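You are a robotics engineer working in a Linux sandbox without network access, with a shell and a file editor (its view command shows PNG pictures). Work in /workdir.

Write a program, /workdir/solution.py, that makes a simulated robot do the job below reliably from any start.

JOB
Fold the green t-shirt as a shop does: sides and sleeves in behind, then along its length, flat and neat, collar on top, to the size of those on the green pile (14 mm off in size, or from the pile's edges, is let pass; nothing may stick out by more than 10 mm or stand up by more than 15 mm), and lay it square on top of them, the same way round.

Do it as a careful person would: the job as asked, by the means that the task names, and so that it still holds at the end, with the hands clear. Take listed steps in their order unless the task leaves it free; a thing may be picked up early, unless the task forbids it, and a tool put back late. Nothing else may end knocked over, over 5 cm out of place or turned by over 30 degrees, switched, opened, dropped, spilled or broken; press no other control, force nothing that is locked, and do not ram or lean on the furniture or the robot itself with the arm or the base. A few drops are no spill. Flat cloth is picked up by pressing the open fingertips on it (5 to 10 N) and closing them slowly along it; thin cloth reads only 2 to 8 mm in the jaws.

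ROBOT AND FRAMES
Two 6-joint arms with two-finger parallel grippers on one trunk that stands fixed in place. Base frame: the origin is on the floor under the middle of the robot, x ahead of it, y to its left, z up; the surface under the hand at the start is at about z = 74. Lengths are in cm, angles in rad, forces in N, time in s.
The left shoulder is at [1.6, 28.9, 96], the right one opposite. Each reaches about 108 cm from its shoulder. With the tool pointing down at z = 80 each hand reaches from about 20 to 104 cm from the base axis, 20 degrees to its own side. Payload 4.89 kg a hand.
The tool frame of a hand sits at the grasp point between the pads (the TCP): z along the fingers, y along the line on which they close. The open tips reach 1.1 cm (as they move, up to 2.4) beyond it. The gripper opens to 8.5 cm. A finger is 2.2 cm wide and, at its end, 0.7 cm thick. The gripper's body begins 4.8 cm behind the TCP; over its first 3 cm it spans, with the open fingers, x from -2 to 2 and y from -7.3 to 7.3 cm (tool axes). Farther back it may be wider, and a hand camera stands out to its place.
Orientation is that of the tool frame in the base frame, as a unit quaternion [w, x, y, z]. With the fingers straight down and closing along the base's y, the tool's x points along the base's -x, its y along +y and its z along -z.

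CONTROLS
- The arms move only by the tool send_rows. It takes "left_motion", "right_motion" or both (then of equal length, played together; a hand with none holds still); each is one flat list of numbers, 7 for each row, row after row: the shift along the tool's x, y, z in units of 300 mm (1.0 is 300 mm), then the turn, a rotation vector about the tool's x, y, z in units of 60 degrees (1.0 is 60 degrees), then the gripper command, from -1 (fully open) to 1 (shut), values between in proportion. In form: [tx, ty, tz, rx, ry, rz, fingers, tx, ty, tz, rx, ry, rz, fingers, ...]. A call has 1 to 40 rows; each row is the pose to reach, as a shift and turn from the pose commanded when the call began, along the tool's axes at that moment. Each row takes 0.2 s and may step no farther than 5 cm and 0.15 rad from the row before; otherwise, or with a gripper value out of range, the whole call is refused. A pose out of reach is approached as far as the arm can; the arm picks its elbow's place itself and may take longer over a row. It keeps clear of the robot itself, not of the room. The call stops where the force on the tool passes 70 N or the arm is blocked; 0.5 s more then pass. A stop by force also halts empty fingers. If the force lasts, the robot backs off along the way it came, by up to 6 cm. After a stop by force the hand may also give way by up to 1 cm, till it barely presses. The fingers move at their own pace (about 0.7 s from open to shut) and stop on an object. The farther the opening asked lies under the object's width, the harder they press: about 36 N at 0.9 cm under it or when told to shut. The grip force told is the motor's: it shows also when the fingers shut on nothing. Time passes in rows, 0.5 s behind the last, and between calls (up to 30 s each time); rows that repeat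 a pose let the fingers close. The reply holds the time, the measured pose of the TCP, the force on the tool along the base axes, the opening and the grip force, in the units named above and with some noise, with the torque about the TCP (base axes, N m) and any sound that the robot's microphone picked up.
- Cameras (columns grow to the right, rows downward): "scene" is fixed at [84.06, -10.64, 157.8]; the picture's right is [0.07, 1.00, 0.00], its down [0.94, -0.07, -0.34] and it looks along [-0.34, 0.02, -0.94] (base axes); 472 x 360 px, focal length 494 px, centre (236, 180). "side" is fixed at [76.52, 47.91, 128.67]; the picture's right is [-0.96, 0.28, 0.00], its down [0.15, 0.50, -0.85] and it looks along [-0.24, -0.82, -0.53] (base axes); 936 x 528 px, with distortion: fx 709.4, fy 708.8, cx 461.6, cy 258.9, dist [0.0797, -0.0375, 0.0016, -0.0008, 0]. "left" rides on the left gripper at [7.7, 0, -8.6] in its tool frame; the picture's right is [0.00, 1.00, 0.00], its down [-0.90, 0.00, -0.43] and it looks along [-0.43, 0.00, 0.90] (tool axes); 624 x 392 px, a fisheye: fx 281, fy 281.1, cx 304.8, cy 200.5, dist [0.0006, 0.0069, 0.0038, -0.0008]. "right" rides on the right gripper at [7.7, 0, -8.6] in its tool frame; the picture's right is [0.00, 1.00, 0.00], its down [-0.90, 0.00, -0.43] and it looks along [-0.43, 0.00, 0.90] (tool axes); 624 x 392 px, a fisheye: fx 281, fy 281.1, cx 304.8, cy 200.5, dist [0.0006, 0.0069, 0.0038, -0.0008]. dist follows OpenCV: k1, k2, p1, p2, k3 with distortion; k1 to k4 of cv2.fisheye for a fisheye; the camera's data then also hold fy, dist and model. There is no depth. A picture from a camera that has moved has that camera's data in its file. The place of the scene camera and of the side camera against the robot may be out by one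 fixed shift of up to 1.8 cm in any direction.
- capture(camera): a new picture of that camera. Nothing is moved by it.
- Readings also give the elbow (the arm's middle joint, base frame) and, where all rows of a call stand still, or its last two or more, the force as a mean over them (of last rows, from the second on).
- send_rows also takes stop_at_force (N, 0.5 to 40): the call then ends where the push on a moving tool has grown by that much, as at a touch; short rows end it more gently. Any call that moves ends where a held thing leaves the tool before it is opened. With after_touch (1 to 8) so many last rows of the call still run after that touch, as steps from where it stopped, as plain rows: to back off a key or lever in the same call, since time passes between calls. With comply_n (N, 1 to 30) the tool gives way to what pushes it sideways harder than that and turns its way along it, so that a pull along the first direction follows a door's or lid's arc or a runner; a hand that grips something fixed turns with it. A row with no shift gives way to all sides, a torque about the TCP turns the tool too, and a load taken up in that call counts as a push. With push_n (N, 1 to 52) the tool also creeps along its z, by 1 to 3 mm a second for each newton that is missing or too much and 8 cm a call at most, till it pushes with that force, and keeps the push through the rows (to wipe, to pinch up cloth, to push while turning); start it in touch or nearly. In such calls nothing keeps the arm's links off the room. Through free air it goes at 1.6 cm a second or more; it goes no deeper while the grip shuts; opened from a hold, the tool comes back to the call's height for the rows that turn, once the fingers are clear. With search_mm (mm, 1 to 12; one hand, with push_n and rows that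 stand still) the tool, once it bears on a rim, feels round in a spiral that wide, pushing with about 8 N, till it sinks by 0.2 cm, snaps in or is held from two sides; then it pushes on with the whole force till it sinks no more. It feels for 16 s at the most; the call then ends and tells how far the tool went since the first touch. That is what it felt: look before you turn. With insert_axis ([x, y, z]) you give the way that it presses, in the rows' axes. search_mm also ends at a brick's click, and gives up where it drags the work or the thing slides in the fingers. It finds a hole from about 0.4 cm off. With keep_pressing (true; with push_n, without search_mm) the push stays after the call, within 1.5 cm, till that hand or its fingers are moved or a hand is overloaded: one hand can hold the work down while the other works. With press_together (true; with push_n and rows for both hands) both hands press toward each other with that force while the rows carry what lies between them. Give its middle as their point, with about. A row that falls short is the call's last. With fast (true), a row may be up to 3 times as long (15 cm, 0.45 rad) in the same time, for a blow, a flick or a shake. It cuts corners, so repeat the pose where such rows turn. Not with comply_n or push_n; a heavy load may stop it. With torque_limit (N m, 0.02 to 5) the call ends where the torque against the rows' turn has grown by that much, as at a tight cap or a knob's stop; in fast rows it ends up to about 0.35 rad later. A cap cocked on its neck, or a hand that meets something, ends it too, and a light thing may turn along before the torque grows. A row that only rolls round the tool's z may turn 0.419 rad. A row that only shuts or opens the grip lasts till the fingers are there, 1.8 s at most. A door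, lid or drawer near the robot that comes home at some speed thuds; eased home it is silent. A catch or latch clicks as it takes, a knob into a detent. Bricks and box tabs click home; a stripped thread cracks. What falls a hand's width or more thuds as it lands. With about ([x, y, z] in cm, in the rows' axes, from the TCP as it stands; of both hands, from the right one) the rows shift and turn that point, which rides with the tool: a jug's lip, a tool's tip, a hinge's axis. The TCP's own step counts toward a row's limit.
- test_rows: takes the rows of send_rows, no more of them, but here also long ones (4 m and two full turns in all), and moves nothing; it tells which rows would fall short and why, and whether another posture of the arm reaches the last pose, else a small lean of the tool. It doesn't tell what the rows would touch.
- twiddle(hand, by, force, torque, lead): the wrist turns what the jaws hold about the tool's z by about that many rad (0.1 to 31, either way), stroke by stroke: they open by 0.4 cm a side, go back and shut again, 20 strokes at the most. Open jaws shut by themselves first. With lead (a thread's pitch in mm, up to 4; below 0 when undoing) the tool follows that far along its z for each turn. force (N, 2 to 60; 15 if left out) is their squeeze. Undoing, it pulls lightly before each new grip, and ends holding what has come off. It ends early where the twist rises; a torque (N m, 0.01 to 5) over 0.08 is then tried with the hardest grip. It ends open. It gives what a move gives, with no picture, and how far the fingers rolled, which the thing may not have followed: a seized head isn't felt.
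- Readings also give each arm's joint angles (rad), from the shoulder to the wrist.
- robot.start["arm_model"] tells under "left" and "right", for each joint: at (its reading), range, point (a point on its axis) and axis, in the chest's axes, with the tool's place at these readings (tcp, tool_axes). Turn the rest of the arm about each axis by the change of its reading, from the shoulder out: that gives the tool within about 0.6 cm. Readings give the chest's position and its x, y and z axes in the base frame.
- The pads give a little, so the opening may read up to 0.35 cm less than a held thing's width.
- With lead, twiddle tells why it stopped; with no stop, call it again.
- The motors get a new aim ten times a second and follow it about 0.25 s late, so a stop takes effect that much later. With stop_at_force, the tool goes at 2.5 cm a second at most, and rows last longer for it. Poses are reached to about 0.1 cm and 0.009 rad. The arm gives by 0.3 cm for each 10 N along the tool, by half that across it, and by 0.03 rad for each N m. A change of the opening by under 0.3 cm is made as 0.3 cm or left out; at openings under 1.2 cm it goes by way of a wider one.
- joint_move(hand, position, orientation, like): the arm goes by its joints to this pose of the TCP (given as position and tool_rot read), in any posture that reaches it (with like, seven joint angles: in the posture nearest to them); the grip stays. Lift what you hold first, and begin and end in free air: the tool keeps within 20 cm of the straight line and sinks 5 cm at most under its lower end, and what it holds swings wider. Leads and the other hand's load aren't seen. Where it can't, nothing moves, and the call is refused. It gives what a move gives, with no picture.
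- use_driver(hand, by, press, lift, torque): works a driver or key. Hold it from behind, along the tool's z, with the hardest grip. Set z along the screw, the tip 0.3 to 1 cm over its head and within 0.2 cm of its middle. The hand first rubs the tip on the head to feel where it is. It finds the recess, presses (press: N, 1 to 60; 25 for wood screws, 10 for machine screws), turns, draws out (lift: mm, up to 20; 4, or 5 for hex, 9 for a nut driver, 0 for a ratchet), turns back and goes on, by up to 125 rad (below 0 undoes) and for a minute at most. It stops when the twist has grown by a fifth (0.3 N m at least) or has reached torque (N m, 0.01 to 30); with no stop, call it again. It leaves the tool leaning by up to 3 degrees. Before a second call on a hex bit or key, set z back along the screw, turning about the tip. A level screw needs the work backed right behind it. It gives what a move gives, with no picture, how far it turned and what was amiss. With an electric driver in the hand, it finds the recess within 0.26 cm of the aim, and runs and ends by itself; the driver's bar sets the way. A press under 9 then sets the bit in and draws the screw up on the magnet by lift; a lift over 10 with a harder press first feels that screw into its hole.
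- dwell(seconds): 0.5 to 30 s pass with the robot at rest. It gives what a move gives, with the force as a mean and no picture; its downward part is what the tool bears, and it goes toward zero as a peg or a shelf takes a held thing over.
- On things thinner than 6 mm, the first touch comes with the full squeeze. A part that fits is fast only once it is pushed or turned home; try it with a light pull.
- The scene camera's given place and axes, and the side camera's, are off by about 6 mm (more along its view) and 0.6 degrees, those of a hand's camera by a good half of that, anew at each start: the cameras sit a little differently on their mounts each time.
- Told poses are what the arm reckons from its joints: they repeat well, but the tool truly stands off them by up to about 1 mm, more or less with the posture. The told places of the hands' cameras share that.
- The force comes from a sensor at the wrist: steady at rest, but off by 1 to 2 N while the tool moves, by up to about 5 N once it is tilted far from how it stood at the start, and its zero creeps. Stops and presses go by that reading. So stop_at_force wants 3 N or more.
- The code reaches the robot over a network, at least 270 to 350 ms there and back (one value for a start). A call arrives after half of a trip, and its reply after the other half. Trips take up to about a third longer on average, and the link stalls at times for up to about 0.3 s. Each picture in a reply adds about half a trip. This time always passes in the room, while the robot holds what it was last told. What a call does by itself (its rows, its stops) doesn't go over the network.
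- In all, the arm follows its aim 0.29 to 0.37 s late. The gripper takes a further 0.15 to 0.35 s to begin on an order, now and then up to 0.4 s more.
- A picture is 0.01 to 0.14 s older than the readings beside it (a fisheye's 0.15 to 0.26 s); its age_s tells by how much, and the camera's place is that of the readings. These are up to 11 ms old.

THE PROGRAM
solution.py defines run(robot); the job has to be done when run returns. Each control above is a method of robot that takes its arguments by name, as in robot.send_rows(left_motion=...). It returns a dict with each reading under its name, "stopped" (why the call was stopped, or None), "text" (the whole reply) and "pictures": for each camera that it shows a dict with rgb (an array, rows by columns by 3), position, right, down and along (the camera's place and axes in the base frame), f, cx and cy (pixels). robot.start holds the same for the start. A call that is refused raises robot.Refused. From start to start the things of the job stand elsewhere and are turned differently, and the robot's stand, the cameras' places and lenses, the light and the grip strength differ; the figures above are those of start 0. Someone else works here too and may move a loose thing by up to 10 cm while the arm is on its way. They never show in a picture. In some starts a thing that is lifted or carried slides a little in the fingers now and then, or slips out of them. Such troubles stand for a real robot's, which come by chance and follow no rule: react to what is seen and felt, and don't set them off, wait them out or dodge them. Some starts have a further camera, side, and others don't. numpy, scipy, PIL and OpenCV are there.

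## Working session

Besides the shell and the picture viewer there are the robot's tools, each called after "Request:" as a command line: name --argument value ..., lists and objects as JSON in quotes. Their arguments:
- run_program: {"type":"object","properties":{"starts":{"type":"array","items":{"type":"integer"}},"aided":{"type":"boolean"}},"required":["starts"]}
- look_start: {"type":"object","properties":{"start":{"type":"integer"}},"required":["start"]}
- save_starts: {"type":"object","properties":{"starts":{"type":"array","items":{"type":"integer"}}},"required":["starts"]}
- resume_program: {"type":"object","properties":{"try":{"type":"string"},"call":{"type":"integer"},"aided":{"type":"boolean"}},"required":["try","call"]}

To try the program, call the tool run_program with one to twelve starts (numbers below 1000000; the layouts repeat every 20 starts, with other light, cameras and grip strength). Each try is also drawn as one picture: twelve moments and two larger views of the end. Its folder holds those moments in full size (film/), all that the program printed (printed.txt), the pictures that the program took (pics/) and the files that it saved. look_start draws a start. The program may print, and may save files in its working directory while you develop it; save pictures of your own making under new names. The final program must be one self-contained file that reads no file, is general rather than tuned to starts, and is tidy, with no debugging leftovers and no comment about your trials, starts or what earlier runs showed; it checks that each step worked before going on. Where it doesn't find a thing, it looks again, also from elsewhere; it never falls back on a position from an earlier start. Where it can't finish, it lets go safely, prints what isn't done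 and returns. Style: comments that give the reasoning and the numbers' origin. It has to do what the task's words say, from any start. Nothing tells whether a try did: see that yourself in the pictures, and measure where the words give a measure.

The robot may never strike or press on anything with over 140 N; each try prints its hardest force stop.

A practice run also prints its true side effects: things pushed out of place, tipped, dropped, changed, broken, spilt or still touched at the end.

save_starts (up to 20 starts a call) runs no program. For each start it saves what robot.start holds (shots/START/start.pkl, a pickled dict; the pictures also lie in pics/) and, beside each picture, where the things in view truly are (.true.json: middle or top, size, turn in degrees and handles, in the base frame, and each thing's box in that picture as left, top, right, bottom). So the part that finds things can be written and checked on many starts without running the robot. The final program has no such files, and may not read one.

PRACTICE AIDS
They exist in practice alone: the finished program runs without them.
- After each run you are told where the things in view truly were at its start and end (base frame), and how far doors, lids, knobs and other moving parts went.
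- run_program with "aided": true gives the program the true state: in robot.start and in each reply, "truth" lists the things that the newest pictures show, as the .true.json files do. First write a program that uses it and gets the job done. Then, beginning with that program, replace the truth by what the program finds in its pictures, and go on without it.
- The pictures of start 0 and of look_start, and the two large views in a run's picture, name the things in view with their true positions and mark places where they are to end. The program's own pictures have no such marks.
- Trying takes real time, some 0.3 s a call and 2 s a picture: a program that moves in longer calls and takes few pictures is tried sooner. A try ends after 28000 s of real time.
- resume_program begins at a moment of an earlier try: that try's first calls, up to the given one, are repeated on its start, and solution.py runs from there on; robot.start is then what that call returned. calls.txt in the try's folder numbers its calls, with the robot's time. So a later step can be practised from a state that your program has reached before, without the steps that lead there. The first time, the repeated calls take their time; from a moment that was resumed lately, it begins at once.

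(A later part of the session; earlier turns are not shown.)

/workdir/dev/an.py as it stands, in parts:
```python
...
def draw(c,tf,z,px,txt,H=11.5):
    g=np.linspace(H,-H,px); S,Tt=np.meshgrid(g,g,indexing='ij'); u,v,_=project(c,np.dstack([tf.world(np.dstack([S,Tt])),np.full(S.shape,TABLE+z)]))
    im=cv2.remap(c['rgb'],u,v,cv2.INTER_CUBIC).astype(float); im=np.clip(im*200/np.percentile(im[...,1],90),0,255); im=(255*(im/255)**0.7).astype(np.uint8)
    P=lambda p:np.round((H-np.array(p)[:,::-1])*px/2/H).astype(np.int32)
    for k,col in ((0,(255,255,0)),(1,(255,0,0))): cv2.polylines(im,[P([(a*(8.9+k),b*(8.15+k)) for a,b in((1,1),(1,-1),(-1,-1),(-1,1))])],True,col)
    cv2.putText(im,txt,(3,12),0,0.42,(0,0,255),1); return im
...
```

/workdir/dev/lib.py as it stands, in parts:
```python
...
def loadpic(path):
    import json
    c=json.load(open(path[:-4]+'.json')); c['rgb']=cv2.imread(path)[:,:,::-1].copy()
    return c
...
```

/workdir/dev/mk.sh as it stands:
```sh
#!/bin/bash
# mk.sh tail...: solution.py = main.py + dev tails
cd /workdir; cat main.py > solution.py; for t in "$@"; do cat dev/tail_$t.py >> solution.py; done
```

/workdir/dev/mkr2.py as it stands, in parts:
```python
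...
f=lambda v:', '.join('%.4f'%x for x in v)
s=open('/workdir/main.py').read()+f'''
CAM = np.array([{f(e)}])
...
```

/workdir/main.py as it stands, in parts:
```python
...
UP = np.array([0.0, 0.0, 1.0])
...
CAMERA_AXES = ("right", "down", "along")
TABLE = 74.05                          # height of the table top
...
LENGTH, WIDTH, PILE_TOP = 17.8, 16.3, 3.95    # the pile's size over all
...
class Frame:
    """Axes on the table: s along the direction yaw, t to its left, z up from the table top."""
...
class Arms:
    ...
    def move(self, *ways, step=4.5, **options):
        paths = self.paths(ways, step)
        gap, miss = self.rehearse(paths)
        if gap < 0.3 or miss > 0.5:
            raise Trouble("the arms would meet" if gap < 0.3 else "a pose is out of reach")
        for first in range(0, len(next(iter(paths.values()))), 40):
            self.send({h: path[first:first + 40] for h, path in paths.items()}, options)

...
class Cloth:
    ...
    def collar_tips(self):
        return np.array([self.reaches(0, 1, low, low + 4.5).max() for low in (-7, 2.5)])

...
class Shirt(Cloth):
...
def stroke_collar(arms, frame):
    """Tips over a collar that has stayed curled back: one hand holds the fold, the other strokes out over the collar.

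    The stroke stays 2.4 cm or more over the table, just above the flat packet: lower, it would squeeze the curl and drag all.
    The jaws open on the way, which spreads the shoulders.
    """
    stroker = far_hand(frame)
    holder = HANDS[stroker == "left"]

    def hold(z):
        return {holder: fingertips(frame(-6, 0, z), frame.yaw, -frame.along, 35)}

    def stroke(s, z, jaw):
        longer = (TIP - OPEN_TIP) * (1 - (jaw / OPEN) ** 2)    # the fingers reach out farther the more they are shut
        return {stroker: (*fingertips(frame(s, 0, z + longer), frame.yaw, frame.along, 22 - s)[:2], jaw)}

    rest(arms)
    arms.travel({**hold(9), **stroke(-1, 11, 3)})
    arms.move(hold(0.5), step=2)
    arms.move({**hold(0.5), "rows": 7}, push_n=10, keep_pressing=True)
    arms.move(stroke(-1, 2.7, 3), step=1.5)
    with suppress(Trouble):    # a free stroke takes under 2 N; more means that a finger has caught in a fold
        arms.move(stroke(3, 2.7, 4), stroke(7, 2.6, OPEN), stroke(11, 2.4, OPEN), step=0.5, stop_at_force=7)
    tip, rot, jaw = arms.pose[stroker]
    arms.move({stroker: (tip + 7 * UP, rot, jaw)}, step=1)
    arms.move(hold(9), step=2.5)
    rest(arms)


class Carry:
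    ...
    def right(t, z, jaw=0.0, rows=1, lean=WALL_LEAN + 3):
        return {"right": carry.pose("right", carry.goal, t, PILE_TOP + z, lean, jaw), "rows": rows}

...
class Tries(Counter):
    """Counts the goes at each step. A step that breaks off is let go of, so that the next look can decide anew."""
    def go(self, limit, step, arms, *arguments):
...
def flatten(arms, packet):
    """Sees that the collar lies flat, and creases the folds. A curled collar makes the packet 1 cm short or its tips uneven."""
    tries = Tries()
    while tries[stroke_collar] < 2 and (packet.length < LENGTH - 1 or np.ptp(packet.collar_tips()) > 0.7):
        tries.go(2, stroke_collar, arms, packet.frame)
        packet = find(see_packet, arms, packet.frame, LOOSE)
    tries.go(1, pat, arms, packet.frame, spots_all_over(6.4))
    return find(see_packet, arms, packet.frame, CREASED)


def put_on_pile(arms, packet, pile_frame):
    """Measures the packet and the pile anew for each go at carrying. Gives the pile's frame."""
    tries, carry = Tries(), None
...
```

Request:
resume_program --try "101_start103" --call 89

```text
start 103: the program ran to its end; ended at 216 s after 15 calls; force stops 0; side effects: fair tee is still touched; picture: runs/103_start103/film.png
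truly, at the start (base frame, cm): green t-shirt middle [67.7, 3.4, 74.2], its own corners (two of the hem, then the upper outer ends) [[49.3, 16.6, 74.2], [49.6, -10.3, 74.4], [76.7, -17.4, 74.3], [76.2, 24.4, 74.3]], the middle of its top edge [83.7, 3.6, 74.2], 100% lying open; folded green t-shirt middle [45.8, -27.3, 77.0], turned -73.0 degrees; folded green t-shirt middle [45.4, -26.5, 75.0], turned -75.0 degrees; duster middle [61.2, 38.0, 75.8], its own corners [[58.7, 49.2, 74.5], [60.5, 39.5, 74.1], [70.2, 29.5, 74.8], [55.1, 40.9, 74.3]], 25% lying open
truly, at the end (base frame, cm): green t-shirt middle [64.2, 7.5, 75.1], its own corners (two of the hem, then the upper outer ends) [[72.3, 9.7, 74.9], [71.8, 4.2, 75.2], [66.0, 11.1, 75.6], [66.3, 2.6, 75.4]], the middle of its top edge [72.4, 7.3, 75.6], 26% lying open; duster middle [61.2, 38.0, 75.8], its own corners [[58.7, 49.2, 74.5], [60.5, 39.5, 74.1], [70.2, 29.5, 74.8], [55.1, 40.9, 74.3]], 25% lying open; folded green t-shirt middle [45.4, -26.5, 75.0], turned -75.0 degrees; folded green t-shirt middle [45.8, -27.3, 77.0], turned -73.0 degrees
0 [ 8.2 -0.4] 1.5 [-0.4, -0.4, -0.3] [0.05, 0.13, 0.07] [-1.0, -3.1, 12.6]
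1 [ 6.7 -0.4] 1.5 [0.1, -0.6, 0.5] [0.06, 0.02, 0.02] [0.0, -2.4, 12.4]
2 [ 5.2 -0.4] 1.8 [1.1, -0.6, -0.1] [0.07, 0.19, 0.01] [0.0, -2.5, 12.3]
3 [ 5.2 -0.4] 3.3 [-0.6, -0.5, 0.2] [0.06, -0.06, 0.0] [0.2, -2.3, 12.3]
4 [ 5.2 -0.4] 5.3 [0.0, -0.2, 0.1] [0.02, 0.05, 0.01] [0.1, -2.5, 12.4]
```

```bash
cd /workdir; R=103 python3 dev/zs.py 6 300 7 '^(1..)_' 71,7.3,76
```

```text
(no output)
```

View /workdir/dev/s.png

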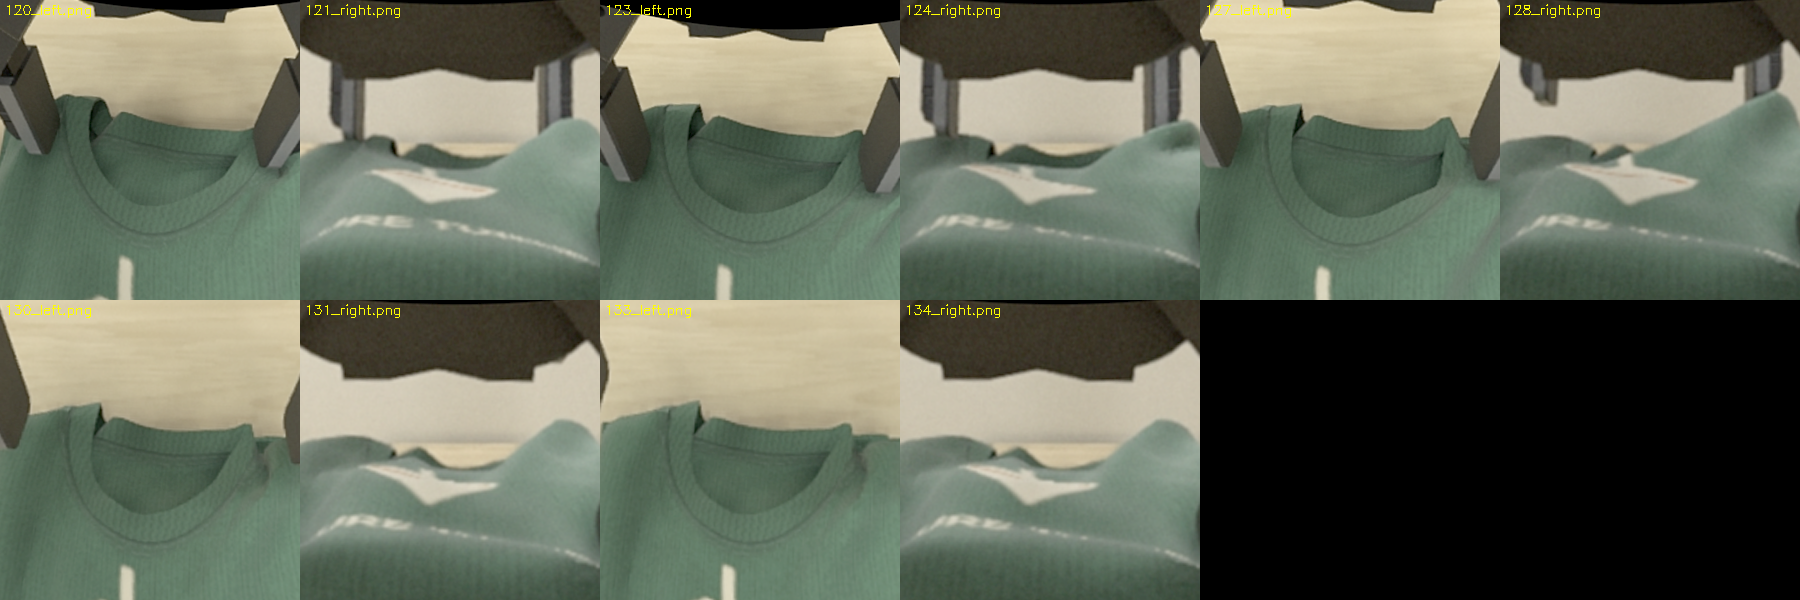

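```bash
cd /workdir; cat > /tmp/p.py <<'EOF'
s=open('/workdir/main.py').read()
def rep(a,b):
    global s
    assert s.count(a)==1,(s.count(a),a)
    s=s.replace(a,b)
rep('''    arms.move({stroker: (tip + 7 * UP, rot, jaw)}, step=1)
''','''    # Taut cloth clings to a fingertip and snaps back when that lifts, so the hand first goes back to slacken it.
    arms.move(*({stroker: (tip - 1.6 * frame.along + up * UP, rot, jaw)} for up in (0, 0, 7)), step=0.8)
''')
open('/workdir/main.py','w').write(s)
EOF
python3 /tmp/p.py; python3 dev/mkr2.py 088_start103 69 truth s
```

```text
63.6792, 7.5403, 0.0033, 14.8165, 16.4536 captures at calls [3, 6, 9, 12, 15, 18, 19, 28, 31, 32, 41, 44, 45, 54, 58, 66, 69, 80, 90, 115, 118, 122, 123, 129, 136, 161]
```

Request:
resume_program --try "088_start103" --call 68 --aided true

```text
start 103: the program ran to its end; ended at 259 s after 52 calls; force stops 0; side effects: none; picture: runs/104_start103/film.png
truly, at the start (base frame, cm): green t-shirt middle [67.7, 3.4, 74.2], its own corners (two of the hem, then the upper outer ends) [[49.3, 16.6, 74.2], [49.6, -10.3, 74.4], [76.7, -17.4, 74.3], [76.2, 24.4, 74.3]], the middle of its top edge [83.7, 3.6, 74.2], 100% lying open; folded green t-shirt middle [45.8, -27.3, 77.0], turned -73.0 degrees; folded green t-shirt middle [45.4, -26.5, 75.0], turned -75.0 degrees; duster middle [61.2, 38.0, 75.8], its own corners [[58.7, 49.2, 74.5], [60.5, 39.5, 74.1], [70.2, 29.5, 74.8], [55.1, 40.9, 74.3]], 25% lying open
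truly, at the end (base frame, cm): green t-shirt middle [64.3, 7.3, 75.1], its own corners (two of the hem, then the upper outer ends) [[72.4, 9.9, 75.0], [72.0, 4.2, 75.0], [66.2, 11.0, 75.6], [66.4, 2.4, 75.1]], the middle of its top edge [72.7, 7.5, 74.8], 28% lying open; duster middle [61.2, 38.0, 75.8], its own corners [[58.7, 49.2, 74.5], [60.5, 39.5, 74.1], [70.2, 29.5, 74.8], [55.1, 40.9, 74.3]], 25% lying open
    top 5.65 packet 16.4 x 14.9 [8.23226301 8.17482918]
stopped in row 16 (left hand): the force on the tool changed by as much as was asked; the commanded pose now lies on the row's line, as far along as the tool got [-2.7, 0.3, -1.1] [-0.4, -2.5, 11.9]
    top 5.05 packet 16.2 x 14.8 [8.15349863 8.01939028]
stopped in row 23 (left hand): the force on the tool changed by as much as was asked; the commanded pose now lies on the row's line, as far along as the tool got [-4.7, -0.4, -0.5] [2.8, -1.6, 10.3]
    top 3.25 packet 16.9 x 14.8 [8.38864786 8.47575941]
    top 2.55 packet 17.7 x 15.4 [8.73557123 8.93516048]
```

```bash
cd /workdir; python3 dev/mkr2.py 088_start109 66 truth s
```

```text
64.1408, -0.5060, 0.0247, 14.9504, 16.4667 captures at calls [3, 6, 9, 12, 15, 18, 19, 28, 31, 32, 41, 44, 45, 54, 58, 66, 76, 86, 111, 114, 118, 119, 125, 132, 157]
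```

Request:
resume_program --try "088_start109" --call 65 --aided true

```text
start 109: the program ran to its end; ended at 270 s after 52 calls; force stops 0; side effects: none; picture: runs/105_start109/film.png
truly, at the start (base frame, cm): green t-shirt middle [68.9, 2.0, 74.2], its own corners (two of the hem, then the upper outer ends) [[49.9, 14.4, 74.2], [51.5, -12.5, 74.4], [78.8, -18.3, 74.3], [76.4, 23.4, 74.3]], the middle of its top edge [84.9, 3.0, 74.2], 100% lying open; duster middle [61.2, 38.1, 75.8], its own corners [[58.7, 49.2, 74.5], [60.5, 39.6, 74.1], [70.1, 29.6, 74.8], [55.1, 40.9, 74.3]], 25% lying open; folded green t-shirt middle [60.8, -38.2, 77.0], turned -58.0 degrees; folded green t-shirt middle [60.2, -38.0, 75.0], turned -60.0 degrees
truly, at the end (base frame, cm): green t-shirt middle [63.9, -0.2, 75.0], its own corners (two of the hem, then the upper outer ends) [[71.2, 2.5, 75.0], [71.3, -2.8, 74.9], [65.8, 3.6, 75.6], [68.0, -4.2, 75.1]], the middle of its top edge [72.6, 0.6, 74.5], 28% lying open; duster middle [61.2, 38.1, 75.8], its own corners [[58.7, 49.2, 74.5], [60.5, 39.6, 74.1], [70.1, 29.6, 74.8], [55.1, 40.9, 74.3]], 25% lying open
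    top 5.15 packet 16.4 x 15.0 [8.95148386 7.49427365]
None [-0.1, -0.3, 11.5] [-1.1, 0.1, 0.6]
    top 3.55 packet 17.5 x 15.1 [8.40066048 9.12884883]
None [0.4, 0.0, 11.8] [-1.1, 0.4, 1.1]
    top 3.55 packet 17.5 x 15.1 [8.32451245 9.15803837]
    top 2.55 packet 17.9 x 15.6 [8.53083847 9.34009767]
```

```bash
cd /workdir; cat > /tmp/p.py <<'EOF'
s=open('/workdir/main.py').read()
def rep(a,b):
    global s
    assert s.count(a)==1,(s.count(a),a)
    s=s.replace(a,b)
rep('''    """Sees that the collar lies flat, and creases the folds. A curled collar makes the packet 1 cm short or its tips uneven."""
    tries = Tries()
    while tries[stroke_collar] < 2 and (packet.length < LENGTH - 1 or np.ptp(packet.collar_tips()) > 0.7):
        tries.go(2, stroke_collar, arms, packet.frame)
''','''    """Sees that the collar lies flat, and creases the folds.

    A curled collar makes the packet 1 cm short or its tips uneven. A slight skew does that too and can't be stroked
    away, so more is let pass after each stroke.
    """
    tries = Tries()
    for uneven in (0.7, 1.0, 1.3):
        if packet.length > LENGTH - 1 and np.ptp(packet.collar_tips()) < uneven:
            break
        tries.go(3, stroke_collar, arms, packet.frame)
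''')
open('/workdir/main.py','w').write(s)
EOF
python3 /tmp/p.py; awk 'length>128{print FILENAME": "FNR": "length}' main.py; dev/mk.sh; OMP_NUM_THREADS=1 python3 dev/fake.py | cut -c1-170; cp main.py dev/main_106.py
```

```text
0 calls 128 t 287 cpu 7 gap 1.3 table 3.1 ymin -60.2 ik 0.05 |  The shirt measures 17.8 x 16.0 cm; its edges lie -0.5 to +0.1 cm beyond the pile's.
1 calls 128 t 284 cpu 7 gap 1.3 table 3.9 ymin -50.1 ik 0.05 |  The shirt measures 17.8 x 16.0 cm; its edges lie -0.5 to +0.1 cm beyond the pile's.
2 calls 128 t 285 cpu 8 gap 1.3 table 3.9 ymin -51.5 ik 0.05 |  The shirt measures 17.7 x 16.0 cm; its edges lie -0.5 to +0.1 cm beyond the pile's.
3 calls 128 t 287 cpu 8 gap 1.6 table 3.9 ymin -47.0 ik 0.05 |  The shirt measures 17.8 x 16.0 cm; its edges lie -0.5 to +0.1 cm beyond the pile's.
4 calls 128 t 284 cpu 7 gap 1.3 table 3.9 ymin -50.3 ik 0.05 |  The shirt measures 17.8 x 16.0 cm; its edges lie -0.5 to +0.1 cm beyond the pile's.
5 calls 128 t 284 cpu 7 gap 1.3 table 3.9 ymin -50.3 ik 0.05 |  The shirt measures 17.8 x 16.0 cm; its edges lie -0.5 to +0.1 cm beyond the pile's.
6 calls 128 t 285 cpu 6 gap 1.3 table 3.9 ymin -50.6 ik 0.05 |  The shirt measures 17.7 x 16.0 cm; its edges lie -0.5 to +0.1 cm beyond the pile's.
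7 calls 128 t 285 cpu 6 gap 1.3 table 3.9 ymin -55.1 ik 0.05 | pat 3.4 The shirt measures 17.7 x 16.0 cm; its edges lie -0.5 to +0.1 cm beyond the pile's.
8 calls 128 t 283 cpu 7 gap 1.3 table 3.9 ymin -50.4 ik 0.05 |  The shirt measures 17.7 x 16.0 cm; its edges lie -0.5 to +0.1 cm beyond the pile's.
9 calls 128 t 285 cpu 7 gap 1.3 table 3.9 ymin -53.6 ik 0.05 | pat 3.8 The shirt measures 17.7 x 16.0 cm; its edges lie -0.5 to +0.1 cm beyond the pile's.
10 calls 128 t 283 cpu 8 gap 1.3 table 3.9 ymin -49.1 ik 0.05 |  The shirt measures 17.8 x 16.1 cm; its edges lie -0.5 to +0.2 cm beyond the pile's.
11 calls 128 t 285 cpu 8 gap 1.3 table 3.9 ymin -50.8 ik 0.05 |  The shirt measures 17.8 x 16.1 cm; its edges lie -0.5 to +0.1 cm beyond the pile's.
12 calls 128 t 284 cpu 8 gap 1.3 table 3.9 ymin -53.6 ik 0.05 | pat 3.6 The shirt measures 17.8 x 16.0 cm; its edges lie -0.5 to +0.1 cm beyond the pile's.
13 calls 128 t 284 cpu 8 gap 1.3 table 3.9 ymin -50.6 ik 0.05 |  The shirt measures 17.8 x 16.0 cm; its edges lie -0.5 to +0.2 cm beyond the pile's.
14 calls 128 t 284 cpu 8 gap 1.3 table 3.9 ymin -49.1 ik 0.05 |  The shirt measures 17.8 x 16.0 cm; its edges lie -0.5 to +0.1 cm beyond the pile's.
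15 calls 128 t 285 cpu 8 gap 1.3 table 3.9 ymin -51.8 ik 0.05 |  The shirt measures 17.7 x 16.0 cm; its edges lie -0.5 to +0.1 cm beyond the pile's.
16 calls 128 t 286 cpu 8 gap 1.3 table 3.9 ymin -56.0 ik 0.05 |  The shirt measures 17.8 x 16.0 cm; its edges lie -0.5 to +0.1 cm beyond the pile's.
17 calls 128 t 284 cpu 8 gap 1.3 table 3.9 ymin -51.1 ik 0.05 |  The shirt measures 17.7 x 16.0 cm; its edges lie -0.5 to +0.1 cm beyond the pile's.
18 calls 128 t 283 cpu 8 gap 1.3 table 3.9 ymin -47.8 ik 0.05 |  The shirt measures 17.8 x 16.1 cm; its edges lie -0.4 to +0.2 cm beyond the pile's.
19 calls 128 t 286 cpu 8 gap 1.4 table 3.9 ymin -51.7 ik 0.05 |  The shirt measures 17.8 x 16.1 cm; its edges lie -0.4 to +0.1 cm beyond the pile's.
```

Request:
run_program --starts '[124,126,128,130,131,133,135,137,138,139,120,122]'

```text
start 124: the program ran to its end; ended at 297 s after 151 calls; force stops 0; side effects: none; picture: runs/106_start124/film.png
truly, at the start (base frame, cm): green t-shirt middle [67.1, 0.3, 74.2], its own corners (two of the hem, then the upper outer ends) [[51.9, 17.1, 74.2], [46.7, -9.3, 74.4], [71.7, -21.9, 74.3], [79.8, 19.1, 74.3]], the middle of its top edge [82.9, -2.8, 74.2], 100% lying open; folded green t-shirt middle [57.0, -31.3, 77.0], turned -115.0 degrees; duster middle [61.2, 38.0, 75.8], its own corners [[58.7, 49.2, 74.5], [60.5, 39.5, 74.1], [70.2, 29.5, 74.8], [55.1, 40.9, 74.3]], 25% lying open; folded green t-shirt middle [56.7, -31.2, 75.0], turned -118.0 degrees
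truly, at the end (base frame, cm): green t-shirt middle [56.3, -30.9, 79.0], its own corners (two of the hem, then the upper outer ends) [[64.2, -31.8, 79.0], [61.5, -37.4, 79.0], [60.0, -27.3, 79.5], [57.6, -35.1, 78.9]], the middle of its top edge [64.3, -34.7, 78.6], 30% lying open; folded green t-shirt middle [57.0, -31.3, 77.0], turned -115.0 degrees; folded green t-shirt middle [56.7, -31.2, 75.0], turned -118.0 degrees; duster middle [61.2, 38.0, 75.8], its own corners [[58.7, 49.2, 74.5], [60.5, 39.5, 74.1], [70.2, 29.5, 74.8], [55.1, 40.9, 74.3]], 25% lying open
The shirt measures 17.8 x 16.1 cm; its edges lie -0.4 to +0.2 cm beyond the pile's.

start 126: the program ran to its end; ended at 293 s after 140 calls; force stops 0; side effects: none; picture: runs/106_start126/film.png
truly, at the start (base frame, cm): green t-shirt middle [66.8, -2.0, 74.2], its own corners (two of the hem, then the upper outer ends) [[49.2, 12.2, 74.2], [48.0, -14.7, 74.4], [74.6, -23.3, 74.3], [76.4, 18.5, 74.3]], the middle of its top edge [82.8, -2.8, 74.2], 100% lying open; duster middle [61.2, 38.0, 75.8], its own corners [[58.7, 49.2, 74.5], [60.5, 39.5, 74.1], [70.2, 29.5, 74.8], [55.1, 40.9, 74.3]], 25% lying open; folded green t-shirt middle [50.6, -34.6, 77.0], turned -58.0 degrees; folded green t-shirt middle [50.1, -34.4, 75.0], turned -61.0 degrees
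truly, at the end (base frame, cm): green t-shirt middle [50.1, -34.8, 79.0], its own corners (two of the hem, then the upper outer ends) [[55.1, -28.5, 78.9], [58.2, -33.7, 79.0], [49.1, -30.0, 79.5], [54.7, -35.9, 79.0]], the middle of its top edge [57.7, -30.7, 78.5], 29% lying open; folded green t-shirt middle [50.7, -34.6, 77.0], turned -58.0 degrees; folded green t-shirt middle [50.1, -34.4, 75.0], turned -61.0 degrees; duster middle [61.2, 38.0, 75.8], its own corners [[58.7, 49.2, 74.5], [60.5, 39.5, 74.1], [70.2, 29.5, 74.8], [55.1, 40.9, 74.3]], 25% lying open
The shirt measures 17.6 x 15.6 cm; its edges lie -0.2 to +0.0 cm beyond the pile's.

start 128: the program ran to its end; ended at 281 s after 140 calls; force stops 0; side effects: none; picture: runs/106_start128/film.png
truly, at the start (base frame, cm): green t-shirt middle [65.2, 2.0, 74.2], its own corners (two of the hem, then the upper outer ends) [[47.4, 16.1, 74.2], [46.5, -10.8, 74.4], [73.2, -19.2, 74.3], [74.6, 22.6, 74.3]], the middle of its top edge [81.2, 1.4, 74.2], 100% lying open; folded green t-shirt middle [70.0, -33.9, 77.0], turned -58.0 degrees; folded green t-shirt middle [69.4, -33.7, 75.0], turned -61.0 degrees; duster middle [61.2, 38.1, 75.8], its own corners [[58.7, 49.2, 74.5], [60.5, 39.6, 74.1], [70.1, 29.6, 74.8], [55.1, 40.9, 74.3]], 25% lying open
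truly, at the end (base frame, cm): green t-shirt middle [69.4, -33.8, 79.0], its own corners (two of the hem, then the upper outer ends) [[74.9, -27.8, 79.0], [77.7, -33.3, 79.0], [67.7, -29.2, 79.4], [74.1, -35.2, 78.9]], the middle of its top edge [77.1, -29.4, 78.4], 29% lying open; duster middle [61.2, 38.1, 75.8], its own corners [[58.7, 49.2, 74.5], [60.5, 39.6, 74.1], [70.1, 29.6, 74.8], [55.1, 40.9, 74.3]], 25% lying open; folded green t-shirt middle [70.0, -33.9, 77.0], turned -58.0 degrees; folded green t-shirt middle [69.4, -33.7, 75.0], turned -61.0 degrees
The shirt measures 17.8 x 15.9 cm; its edges lie -0.2 to +0.3 cm beyond the pile's.

start 130: the program ran to its end; ended at 287 s after 140 calls; force stops 0; side effects: none; picture: runs/106_start130/film.png
truly, at the start (base frame, cm): green t-shirt middle [58.3, -1.8, 74.2], its own corners (two of the hem, then the upper outer ends) [[39.4, 10.8, 74.2], [40.7, -16.1, 74.4], [68.0, -22.3, 74.3], [66.0, 19.5, 74.3]], the middle of its top edge [74.3, -1.0, 74.2], 100% lying open; folded green t-shirt middle [67.9, -34.1, 77.0], turned -85.0 degrees; folded green t-shirt middle [67.7, -33.6, 75.0], turned -88.0 degrees; duster middle [61.2, 38.0, 75.8], its own corners [[58.7, 49.2, 74.5], [60.5, 39.5, 74.1], [70.2, 29.5, 74.8], [55.1, 40.9, 74.3]], 25% lying open
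truly, at the end (base frame, cm): green t-shirt middle [67.3, -34.2, 79.0], its own corners (two of the hem, then the upper outer ends) [[74.7, -31.2, 79.0], [75.1, -37.1, 78.9], [68.5, -29.7, 79.5], [70.8, -37.9, 79.0]], the middle of its top edge [75.9, -33.6, 78.6], 29% lying open; duster middle [61.2, 38.0, 75.8], its own corners [[58.7, 49.2, 74.5], [60.5, 39.5, 74.1], [70.2, 29.5, 74.8], [55.1, 40.9, 74.3]], 25% lying open; folded green t-shirt middle [67.9, -34.0, 77.0], turned -85.0 degrees; folded green t-shirt middle [67.7, -33.6, 75.0], turned -88.0 degrees
The shirt measures 17.7 x 15.4 cm; its edges lie -0.4 to -0.1 cm beyond the pile's.

start 131: the program ran to its end; ended at 419 s after 208 calls; force stops 0; side effects: none; picture: runs/106_start131/film.png
truly, at the start (base frame, cm): green t-shirt middle [57.2, 0.2, 74.2], its own corners (two of the hem, then the upper outer ends) [[37.2, 10.9, 74.2], [41.1, -15.7, 74.4], [68.9, -19.2, 74.3], [62.8, 22.2, 74.3]], the middle of its top edge [73.1, 2.6, 74.2], 100% lying open; duster middle [61.2, 38.0, 75.8], its own corners [[58.7, 49.2, 74.5], [60.5, 39.5, 74.1], [70.2, 29.5, 74.8], [55.1, 40.9, 74.3]], 25% lying open; folded green t-shirt middle [58.6, -36.1, 77.0], turned -80.0 degrees; folded green t-shirt middle [58.3, -35.2, 75.0], turned -82.0 degrees
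truly, at the end (base frame, cm): green t-shirt middle [57.9, -36.5, 79.0], its own corners (two of the hem, then the upper outer ends) [[65.4, -31.4, 79.0], [65.2, -39.6, 78.9], [59.3, -33.9, 78.9], [60.7, -27.8, 78.7]], the middle of its top edge [66.5, -36.0, 78.7], 30% lying open; folded green t-shirt middle [58.6, -36.3, 77.0], turned -79.0 degrees; folded green t-shirt middle [58.3, -35.3, 75.0], turned -82.0 degrees; duster middle [61.2, 38.0, 75.8], its own corners [[58.7, 49.2, 74.5], [60.5, 39.5, 74.1], [70.2, 29.5, 74.8], [55.1, 40.9, 74.3]], 25% lying open
The shirt measures 17.9 x 17.5 cm; its edges lie -0.1 to +1.3 cm beyond the pile's.
The shirt does not lie folded and square on the pile: it sticks out by 1.3 cm

start 133: the program ran to its end; ended at 321 s after 152 calls; force stops 0; side effects: none; picture: runs/106_start133/film.png
truly, at the start (base frame, cm): green t-shirt middle [72.9, -3.8, 74.2], its own corners (two of the hem, then the upper outer ends) [[53.3, 7.7, 74.2], [56.2, -19.1, 74.4], [83.8, -23.6, 74.3], [79.4, 17.9, 74.3]], the middle of its top edge [88.9, -2.1, 74.2], 100% lying open; duster middle [66.2, 33.0, 75.8], its own corners [[63.7, 44.2, 74.5], [65.5, 34.5, 74.1], [75.1, 24.5, 74.8], [60.1, 35.9, 74.3]], 25% lying open; folded green t-shirt middle [53.1, -33.1, 77.0], turned -86.0 degrees; folded green t-shirt middle [52.9, -32.7, 75.0], turned -89.0 degrees
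truly, at the end (base frame, cm): green t-shirt middle [52.3, -33.2, 79.0], its own corners (two of the hem, then the upper outer ends) [[59.8, -29.6, 79.0], [60.1, -36.9, 78.9], [53.7, -28.9, 79.5], [55.9, -37.1, 79.0]], the middle of its top edge [60.9, -33.0, 78.7], 28% lying open; folded green t-shirt middle [53.1, -33.1, 77.0], turned -86.0 degrees; folded green t-shirt middle [52.9, -32.7, 75.0], turned -89.0 degrees; duster middle [66.2, 33.0, 75.8], its own corners [[63.7, 44.2, 74.5], [65.5, 34.5, 74.1], [75.1, 24.5, 74.8], [60.1, 35.9, 74.3]], 25% lying open
The shirt measures 17.6 x 15.6 cm; its edges lie -0.4 to +0.1 cm beyond the pile's.

start 135: the program ran to its end; ended at 315 s after 152 calls; force stops 0; side effects: none; picture: runs/106_start135/film.png
truly, at the start (base frame, cm): green t-shirt middle [65.4, 0.5, 74.2], its own corners (two of the hem, then the upper outer ends) [[45.6, 11.5, 74.2], [49.1, -15.2, 74.4], [76.8, -19.1, 74.3], [71.3, 22.4, 74.3]], the middle of its top edge [81.3, 2.6, 74.2], 100% lying open; folded green t-shirt middle [49.7, -36.9, 77.0], turned -65.0 degrees; duster middle [61.2, 38.0, 75.8], its own corners [[58.7, 49.2, 74.5], [60.5, 39.5, 74.1], [70.2, 29.5, 74.8], [55.1, 40.9, 74.3]], 25% lying open; folded green t-shirt middle [49.2, -36.2, 75.0], turned -68.0 degrees
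truly, at the end (base frame, cm): green t-shirt middle [48.8, -36.9, 79.0], its own corners (two of the hem, then the upper outer ends) [[54.7, -31.2, 79.0], [56.9, -36.6, 79.0], [48.3, -31.8, 79.4], [53.6, -39.4, 79.0]], the middle of its top edge [56.3, -33.5, 78.6], 28% lying open; folded green t-shirt middle [49.7, -36.9, 77.0], turned -65.0 degrees; folded green t-shirt middle [49.2, -36.2, 75.0], turned -68.0 degrees; duster middle [61.2, 38.0, 75.8], its own corners [[58.7, 49.2, 74.5], [60.5, 39.5, 74.1], [70.2, 29.5, 74.8], [55.1, 40.9, 74.3]], 25% lying open
The shirt measures 17.9 x 15.3 cm; its edges lie -0.5 to +0.1 cm beyond the pile's.

start 137: the program ran to its end; ended at 281 s after 140 calls; force stops 0; side effects: none; picture: runs/106_start137/film.png
truly, at the start (base frame, cm): green t-shirt middle [63.4, -4.8, 74.2], its own corners (two of the hem, then the upper outer ends) [[44.6, 7.9, 74.2], [45.7, -19.0, 74.4], [73.0, -25.3, 74.3], [71.3, 16.4, 74.3]], the middle of its top edge [79.4, -4.1, 74.2], 100% lying open; folded green t-shirt middle [54.5, -29.8, 77.0], turned -60.0 degrees; folded green t-shirt middle [54.0, -29.5, 75.0], turned -63.0 degrees; duster middle [66.2, 33.0, 75.8], its own corners [[63.7, 44.2, 74.5], [65.5, 34.5, 74.1], [75.1, 24.5, 74.8], [60.1, 35.9, 74.3]], 25% lying open
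truly, at the end (base frame, cm): green t-shirt middle [53.9, -30.2, 79.0], its own corners (two of the hem, then the upper outer ends) [[58.9, -24.1, 78.9], [62.2, -30.0, 79.0], [52.9, -25.6, 79.5], [58.7, -31.6, 78.9]], the middle of its top edge [61.3, -25.6, 78.6], 29% lying open; folded green t-shirt middle [54.5, -29.8, 77.0], turned -60.0 degrees; folded green t-shirt middle [54.0, -29.5, 75.0], turned -63.0 degrees; duster middle [66.2, 33.0, 75.8], its own corners [[63.7, 44.2, 74.5], [65.5, 34.5, 74.1], [75.1, 24.5, 74.8], [60.1, 35.9, 74.3]], 25% lying open
The shirt measures 17.6 x 15.9 cm; its edges lie -0.5 to +0.1 cm beyond the pile's.

start 138: the program ran to its end; ended at 282 s after 140 calls; force stops 0; side effects: none; picture: runs/106_start138/film.png
truly, at the start (base frame, cm): green t-shirt middle [60.2, 0.8, 74.2], its own corners (two of the hem, then the upper outer ends) [[43.3, 16.0, 74.2], [40.8, -10.8, 74.4], [66.9, -20.8, 74.3], [70.9, 20.8, 74.3]], the middle of its top edge [76.2, -0.7, 74.2], 100% lying open; folded green t-shirt middle [59.4, -32.7, 77.0], turned -94.0 degrees; folded green t-shirt middle [59.1, -32.8, 75.0], turned -96.0 degrees; duster middle [61.2, 38.0, 75.8], its own corners [[58.7, 49.2, 74.5], [60.5, 39.5, 74.1], [70.2, 29.5, 74.8], [55.1, 40.9, 74.3]], 25% lying open
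truly, at the end (base frame, cm): green t-shirt middle [58.9, -32.5, 79.0], its own corners (two of the hem, then the upper outer ends) [[66.8, -30.2, 79.0], [66.4, -35.9, 79.0], [61.2, -28.2, 79.5], [62.3, -36.1, 79.0]], the middle of its top edge [67.6, -33.2, 78.7], 28% lying open; folded green t-shirt middle [59.4, -32.7, 77.0], turned -94.0 degrees; folded green t-shirt middle [59.1, -32.8, 75.0], turned -96.0 degrees; duster middle [61.2, 38.0, 75.8], its own corners [[58.7, 49.2, 74.5], [60.5, 39.5, 74.1], [70.2, 29.5, 74.8], [55.1, 40.9, 74.3]], 25% lying open
The shirt measures 17.8 x 15.7 cm; its edges lie -0.3 to +0.1 cm beyond the pile's.

start 139: the program ran to its end; ended at 288 s after 140 calls; force stops 0; side effects: none; picture: runs/106_start139/film.png
truly, at the start (base frame, cm): green t-shirt middle [60.4, -5.7, 74.2], its own corners (two of the hem, then the upper outer ends) [[41.7, 7.2, 74.2], [42.6, -19.7, 74.4], [69.8, -26.3, 74.3], [68.5, 15.5, 74.3]], the middle of its top edge [76.4, -5.2, 74.2], 100% lying open; duster middle [61.2, 33.0, 75.8], its own corners [[58.7, 44.2, 74.5], [60.5, 34.5, 74.1], [70.1, 24.5, 74.8], [55.1, 35.9, 74.3]], 25% lying open; folded green t-shirt middle [45.4, -32.8, 77.0], turned -91.0 degrees; folded green t-shirt middle [45.1, -32.7, 75.0], turned -94.0 degrees
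truly, at the end (base frame, cm): green t-shirt middle [44.8, -32.9, 79.0], its own corners (two of the hem, then the upper outer ends) [[52.3, -30.7, 79.0], [52.0, -36.7, 79.0], [46.6, -28.4, 79.4], [47.8, -36.5, 79.2]], the middle of its top edge [53.6, -33.3, 78.4], 29% lying open; folded green t-shirt middle [45.4, -32.8, 77.0], turned -91.0 degrees; folded green t-shirt middle [45.1, -32.7, 75.0], turned -94.0 degrees; duster middle [61.2, 33.0, 75.8], its own corners [[58.7, 44.2, 74.5], [60.5, 34.5, 74.1], [70.1, 24.5, 74.8], [55.1, 35.9, 74.3]], 25% lying open
The shirt measures 17.8 x 15.4 cm; its edges lie -0.3 to -0.0 cm beyond the pile's.

start 120: the program ran to its end; ended at 276 s after 140 calls; force stops 0; side effects: none; picture: runs/106_start120/film.png
truly, at the start (base frame, cm): green t-shirt middle [75.5, -7.5, 74.2], its own corners (two of the hem, then the upper outer ends) [[56.2, 4.3, 74.2], [58.6, -22.5, 74.4], [86.1, -27.6, 74.3], [82.5, 14.1, 74.3]], the middle of its top edge [91.6, -6.1, 74.2], 100% lying open; folded green t-shirt middle [72.5, -46.5, 77.0], turned -114.0 degrees; duster middle [71.2, 28.0, 75.8], its own corners [[68.7, 39.2, 74.5], [70.5, 29.5, 74.1], [80.1, 19.5, 74.8], [65.1, 30.9, 74.3]], 25% lying open; folded green t-shirt middle [72.2, -46.4, 75.0], turned -117.0 degrees
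truly, at the end (base frame, cm): green t-shirt middle [72.3, -46.1, 79.0], its own corners (two of the hem, then the upper outer ends) [[80.3, -47.0, 79.0], [76.7, -52.5, 79.0], [76.3, -44.0, 79.6], [73.9, -50.5, 78.8]], the middle of its top edge [79.8, -50.2, 78.5], 30% lying open; duster middle [71.2, 28.0, 75.8], its own corners [[68.7, 39.2, 74.5], [70.5, 29.5, 74.1], [80.1, 19.5, 74.8], [65.1, 30.9, 74.3]], 25% lying open; folded green t-shirt middle [72.5, -46.5, 77.0], turned -114.0 degrees; folded green t-shirt middle [72.2, -46.4, 75.0], turned -117.0 degrees
The shirt measures 17.6 x 16.0 cm; its edges lie -0.1 to +0.1 cm beyond the pile's.

start 122: the program ran to its end; ended at 280 s after 140 calls; force stops 0; side effects: none; picture: runs/106_start122/film.png
truly, at the start (base frame, cm): green t-shirt middle [67.5, 0.4, 74.2], its own corners (two of the hem, then the upper outer ends) [[47.9, 11.9, 74.2], [50.8, -14.9, 74.4], [78.4, -19.4, 74.3], [74.0, 22.1, 74.3]], the middle of its top edge [83.5, 2.1, 74.2], 100% lying open; folded green t-shirt middle [48.6, -36.2, 77.0], turned -61.0 degrees; folded green t-shirt middle [48.1, -35.8, 75.0], turned -64.0 degrees; duster middle [61.2, 38.0, 75.8], its own corners [[58.7, 49.2, 74.5], [60.5, 39.5, 74.1], [70.2, 29.5, 74.8], [55.1, 40.9, 74.3]], 25% lying open
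truly, at the end (base frame, cm): green t-shirt middle [47.9, -36.4, 79.0], its own corners (two of the hem, then the upper outer ends) [[52.8, -31.2, 78.9], [55.8, -36.4, 79.0], [47.6, -31.6, 79.5], [52.8, -37.8, 78.9]], the middle of its top edge [55.6, -31.9, 78.3], 30% lying open; folded green t-shirt middle [48.6, -36.2, 77.0], turned -61.0 degrees; folded green t-shirt middle [48.1, -35.8, 75.0], turned -64.0 degrees; duster middle [61.2, 38.0, 75.8], its own corners [[58.7, 49.2, 74.5], [60.5, 39.5, 74.1], [70.2, 29.5, 74.8], [55.1, 40.9, 74.3]], 25% lying open
The shirt measures 18.1 x 16.0 cm; its edges lie -0.1 to +0.4 cm beyond the pile's.
```

```bash
cd /workdir; OMP_NUM_THREADS=1 python3 dev/an.py 106 230 8 ad
```

```text
120 86:17.4x15.0(15.2)d0.3 | 115:17.7x15.8(16.2)d0.4 | pile err +0.0 +0.1 -0.4 | C+0.1 F-0.2 L+0.2 R-0.2 -4 | C+0.1 F-0.1 L+0.1 R-0.1 -4
122 86:17.6x15.3(15.6)d0.4 | 115:18.2x15.9(16.4)d0.0 | pile err +0.1 +0.1 -0.2 | C+0.0 F-0.2 L-0.2 R+0.5 -0 | C+0.0 F-0.0 L+0.5 R+0.0 +0
124 86:17.3x15.3(15.5)d0.2 | 115:17.7x16.0(16.2)d0.3 | pile err -0.0 +0.2 +0.2 | C-0.5 F-0.2 L-0.3 R+0.4 +0 | C-0.4 F+0.0 L-0.3 R+0.5 +0 | C-0.5 F+0.1 L+0.4 R-0.0 +1
126 87:17.3x15.2(15.1)d0.5 | 116:17.6x15.7(15.9)d0.6 | pile err +0.1 +0.0 -0.2 | C-0.1 F-0.3 L-0.1 R-0.2 -1 | C-0.1 F-0.2 L+0.0 R-0.2 -0
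128 86:17.4x15.2(15.4)d0.3 | 115:17.8x16.0(16.5)d0.2 | pile err +0.1 +0.1 +0.2 | C-0.0 F-0.3 L+0.2 R-0.0 -1 | C+0.0 F-0.3 L+0.4 R-0.0 -1
130 87:17.2x15.1(15.3)d0.4 | 116:17.6x15.7(16.1)d0.3 | pile err +0.0 -0.0 -0.1 | C-0.2 F-0.3 L-0.2 R-0.3 +0 | C-0.3 F-0.1 L-0.2 R-0.3 +1
131 97:16.0x15.1(15.3)d0.1 | 101:16.0x15.1(15.3)d0.0 | 115:16.4x15.4(15.4)d0.9 | 130:17.3x15.3(15.5)d0.4 | 158:17.9x15.9(16.2)d0.3 | pile err +0.1 +0.2 +0.6 | C-0.3 F-0.3 L+1.9 R-0.1 +1 | C-0.0 F-0.1 L+1.9 R+0.2 +0 | C-0.0 F-0.0 L+1.8 R+0.4 -0 | C+0.0 F-0.1 L+1.6 R+0.6 -0 | C+0.0 F-0.0 L+1.5 R+0.9 -1
133 88:17.2x15.0(15.0)d0.7 | 103:17.1x15.0(15.1)d0.6 | 131:17.7x15.3(15.7)d0.6 | pile err +0.1 +0.0 -0.2 | C-0.2 F-0.1 L-0.2 R-0.3 -0 | C-0.3 F+0.0 L-0.2 R-0.1 -1
135 86:17.3x14.6(15.0)d0.7 | 102:17.3x14.7(15.1)d0.7 | 130:17.8x15.0(15.7)d0.5 | pile err -0.1 +0.1 +0.3 | C-0.4 F+0.0 L+0.0 R-0.5 +1 | C-0.5 F+0.2 L+0.3 R-0.6 +1
137 87:17.4x15.3(15.5)d0.3 | 116:17.6x15.7(16.2)d0.4 | pile err +0.0 +0.1 +0.2 | C-0.5 F-0.1 L+0.1 R-0.1 +1 | C-0.5 F-0.0 L+0.2 R-0.1 +1
138 87:17.4x15.1(15.1)d0.4 | 116:17.8x15.7(16.0)d0.5 | pile err +0.1 -0.0 +0.6 | C+0.1 F-0.4 L-0.1 R-0.0 +2 | C+0.0 F-0.3 L+0.1 R-0.2 +2
139 88:17.3x15.0(15.1)d0.6 | 117:17.8x15.7(16.0)d0.6 | pile err -0.1 +0.0 -0.3 | C-0.2 F-0.1 L-0.2 R-0.3 -0 | C-0.2 F+0.1 L-0.3 R-0.2 -0
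```

View /workdir/dev/s.png

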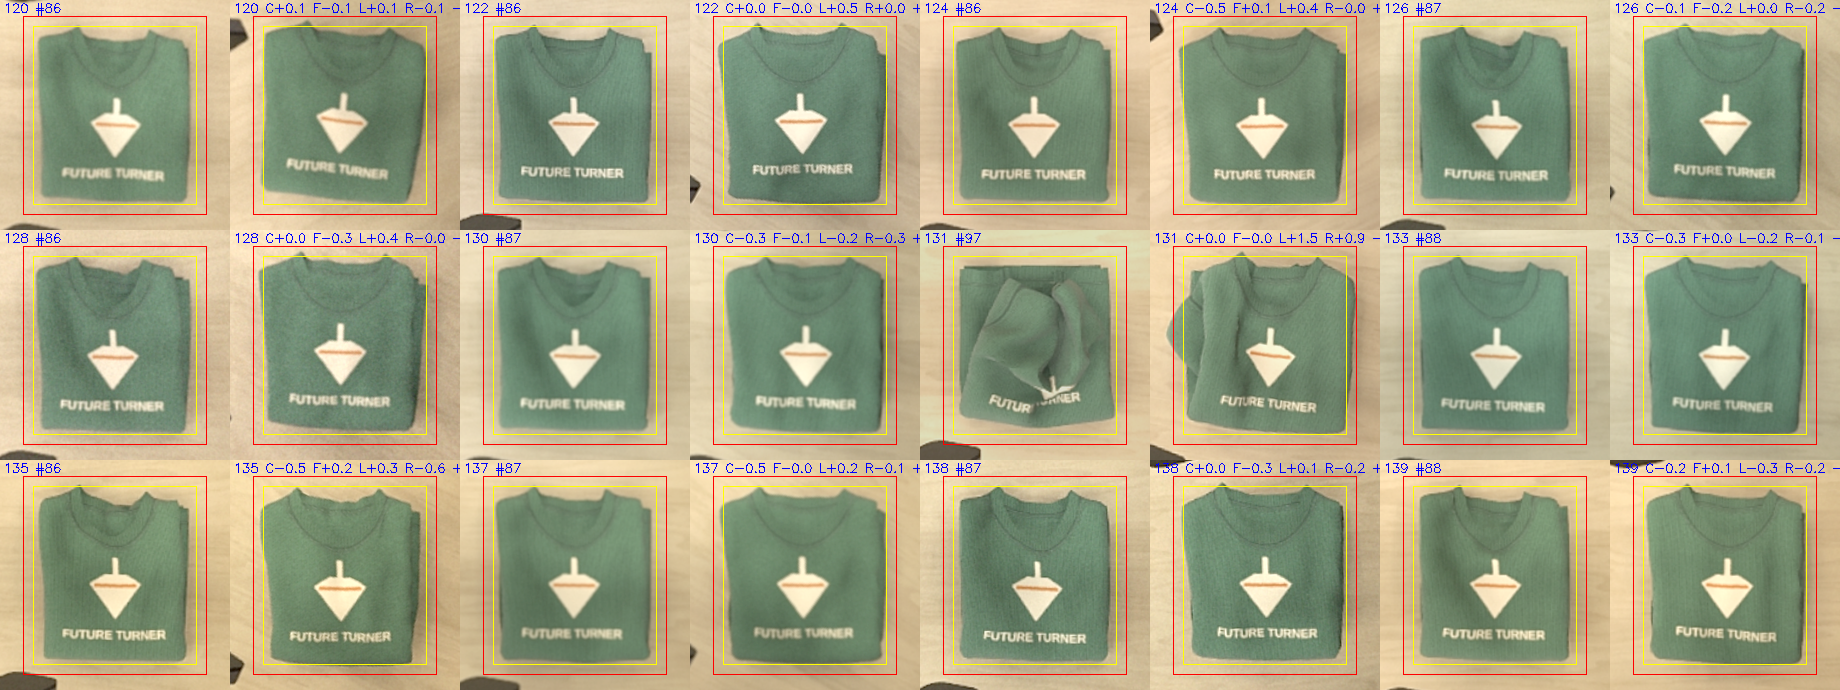

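```bash
cd /workdir; cat > dev/seq.py <<'EOF'
# seq.py px cols rundir:from-to ... : top views of a run's pictures (both hands), robot's x up
import sys; sys.path.insert(0,'/workdir/dev')
from an import *
px=int(sys.argv[1]); n=int(sys.argv[2]); ims=[]
for a in sys.argv[3:]:
    R,rg=a.split(':'); D=sorted(glob.glob('/workdir/runs/'+R))[0]; lo,hi=map(int,rg.split('-')); st=D.split('start')[1]
    for f in sorted(glob.glob(D+'/pics/*right.png')):
        k=int(os.path.basename(f)[:3])
        if not lo<=k<=hi: continue
        c=loadpic(f); c['jaw']=8.5
        for q in ('position',)+CAMERA_AXES: c[q]=np.array(c[q])
        h=c['position'][2]-TABLE
        if h<30: continue
        down=c['along'][2]<-.99
        im=draw(c,Frame(*(c['position'][:2]+([0,0] if down else [11.25,0])),0),h-33 if down else .3,px,f'{st} #{k}',H=12 if down else 23); ims.append(im)
while len(ims)%n: ims.append(ims[0]*0)
cv2.imwrite('/workdir/dev/s.png',np.vstack([np.hstack(ims[i:i+n]) for i in range(0,len(ims),n)])[:,:,::-1])
EOF
python3 dev/seq.py 330 5 '106_start131:30-186' '088_start103:30-88'; ls runs/106_start131/pics | grep png | tr '\n' ' '; grep capture runs/106_start131/calls.txt | awk '{printf $1" "}'
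```

```text
000_left.png 000_right.png 000_scene.png 000_side.png 003_right.png 007_right.png 011_right.png 015_right.png 019_right.png 023_left.png 024_right.png 037_right.png 048_right.png 052_left.png 053_right.png 065_right.png 069_right.png 070_left.png 082_right.png 087_left.png 097_right.png 101_right.png 115_right.png 130_right.png 158_right.png 161_right.png 166_right.png 167_left.png 174_right.png 182_right.png 209_right.png 221_right.png 233_right.png 244_right.png 3 6 9 12 15 18 19 28 36 39 40 49 52 53 62 66 74 77 89 101 126 129 133 134 140 147 172 183 194 205 
```

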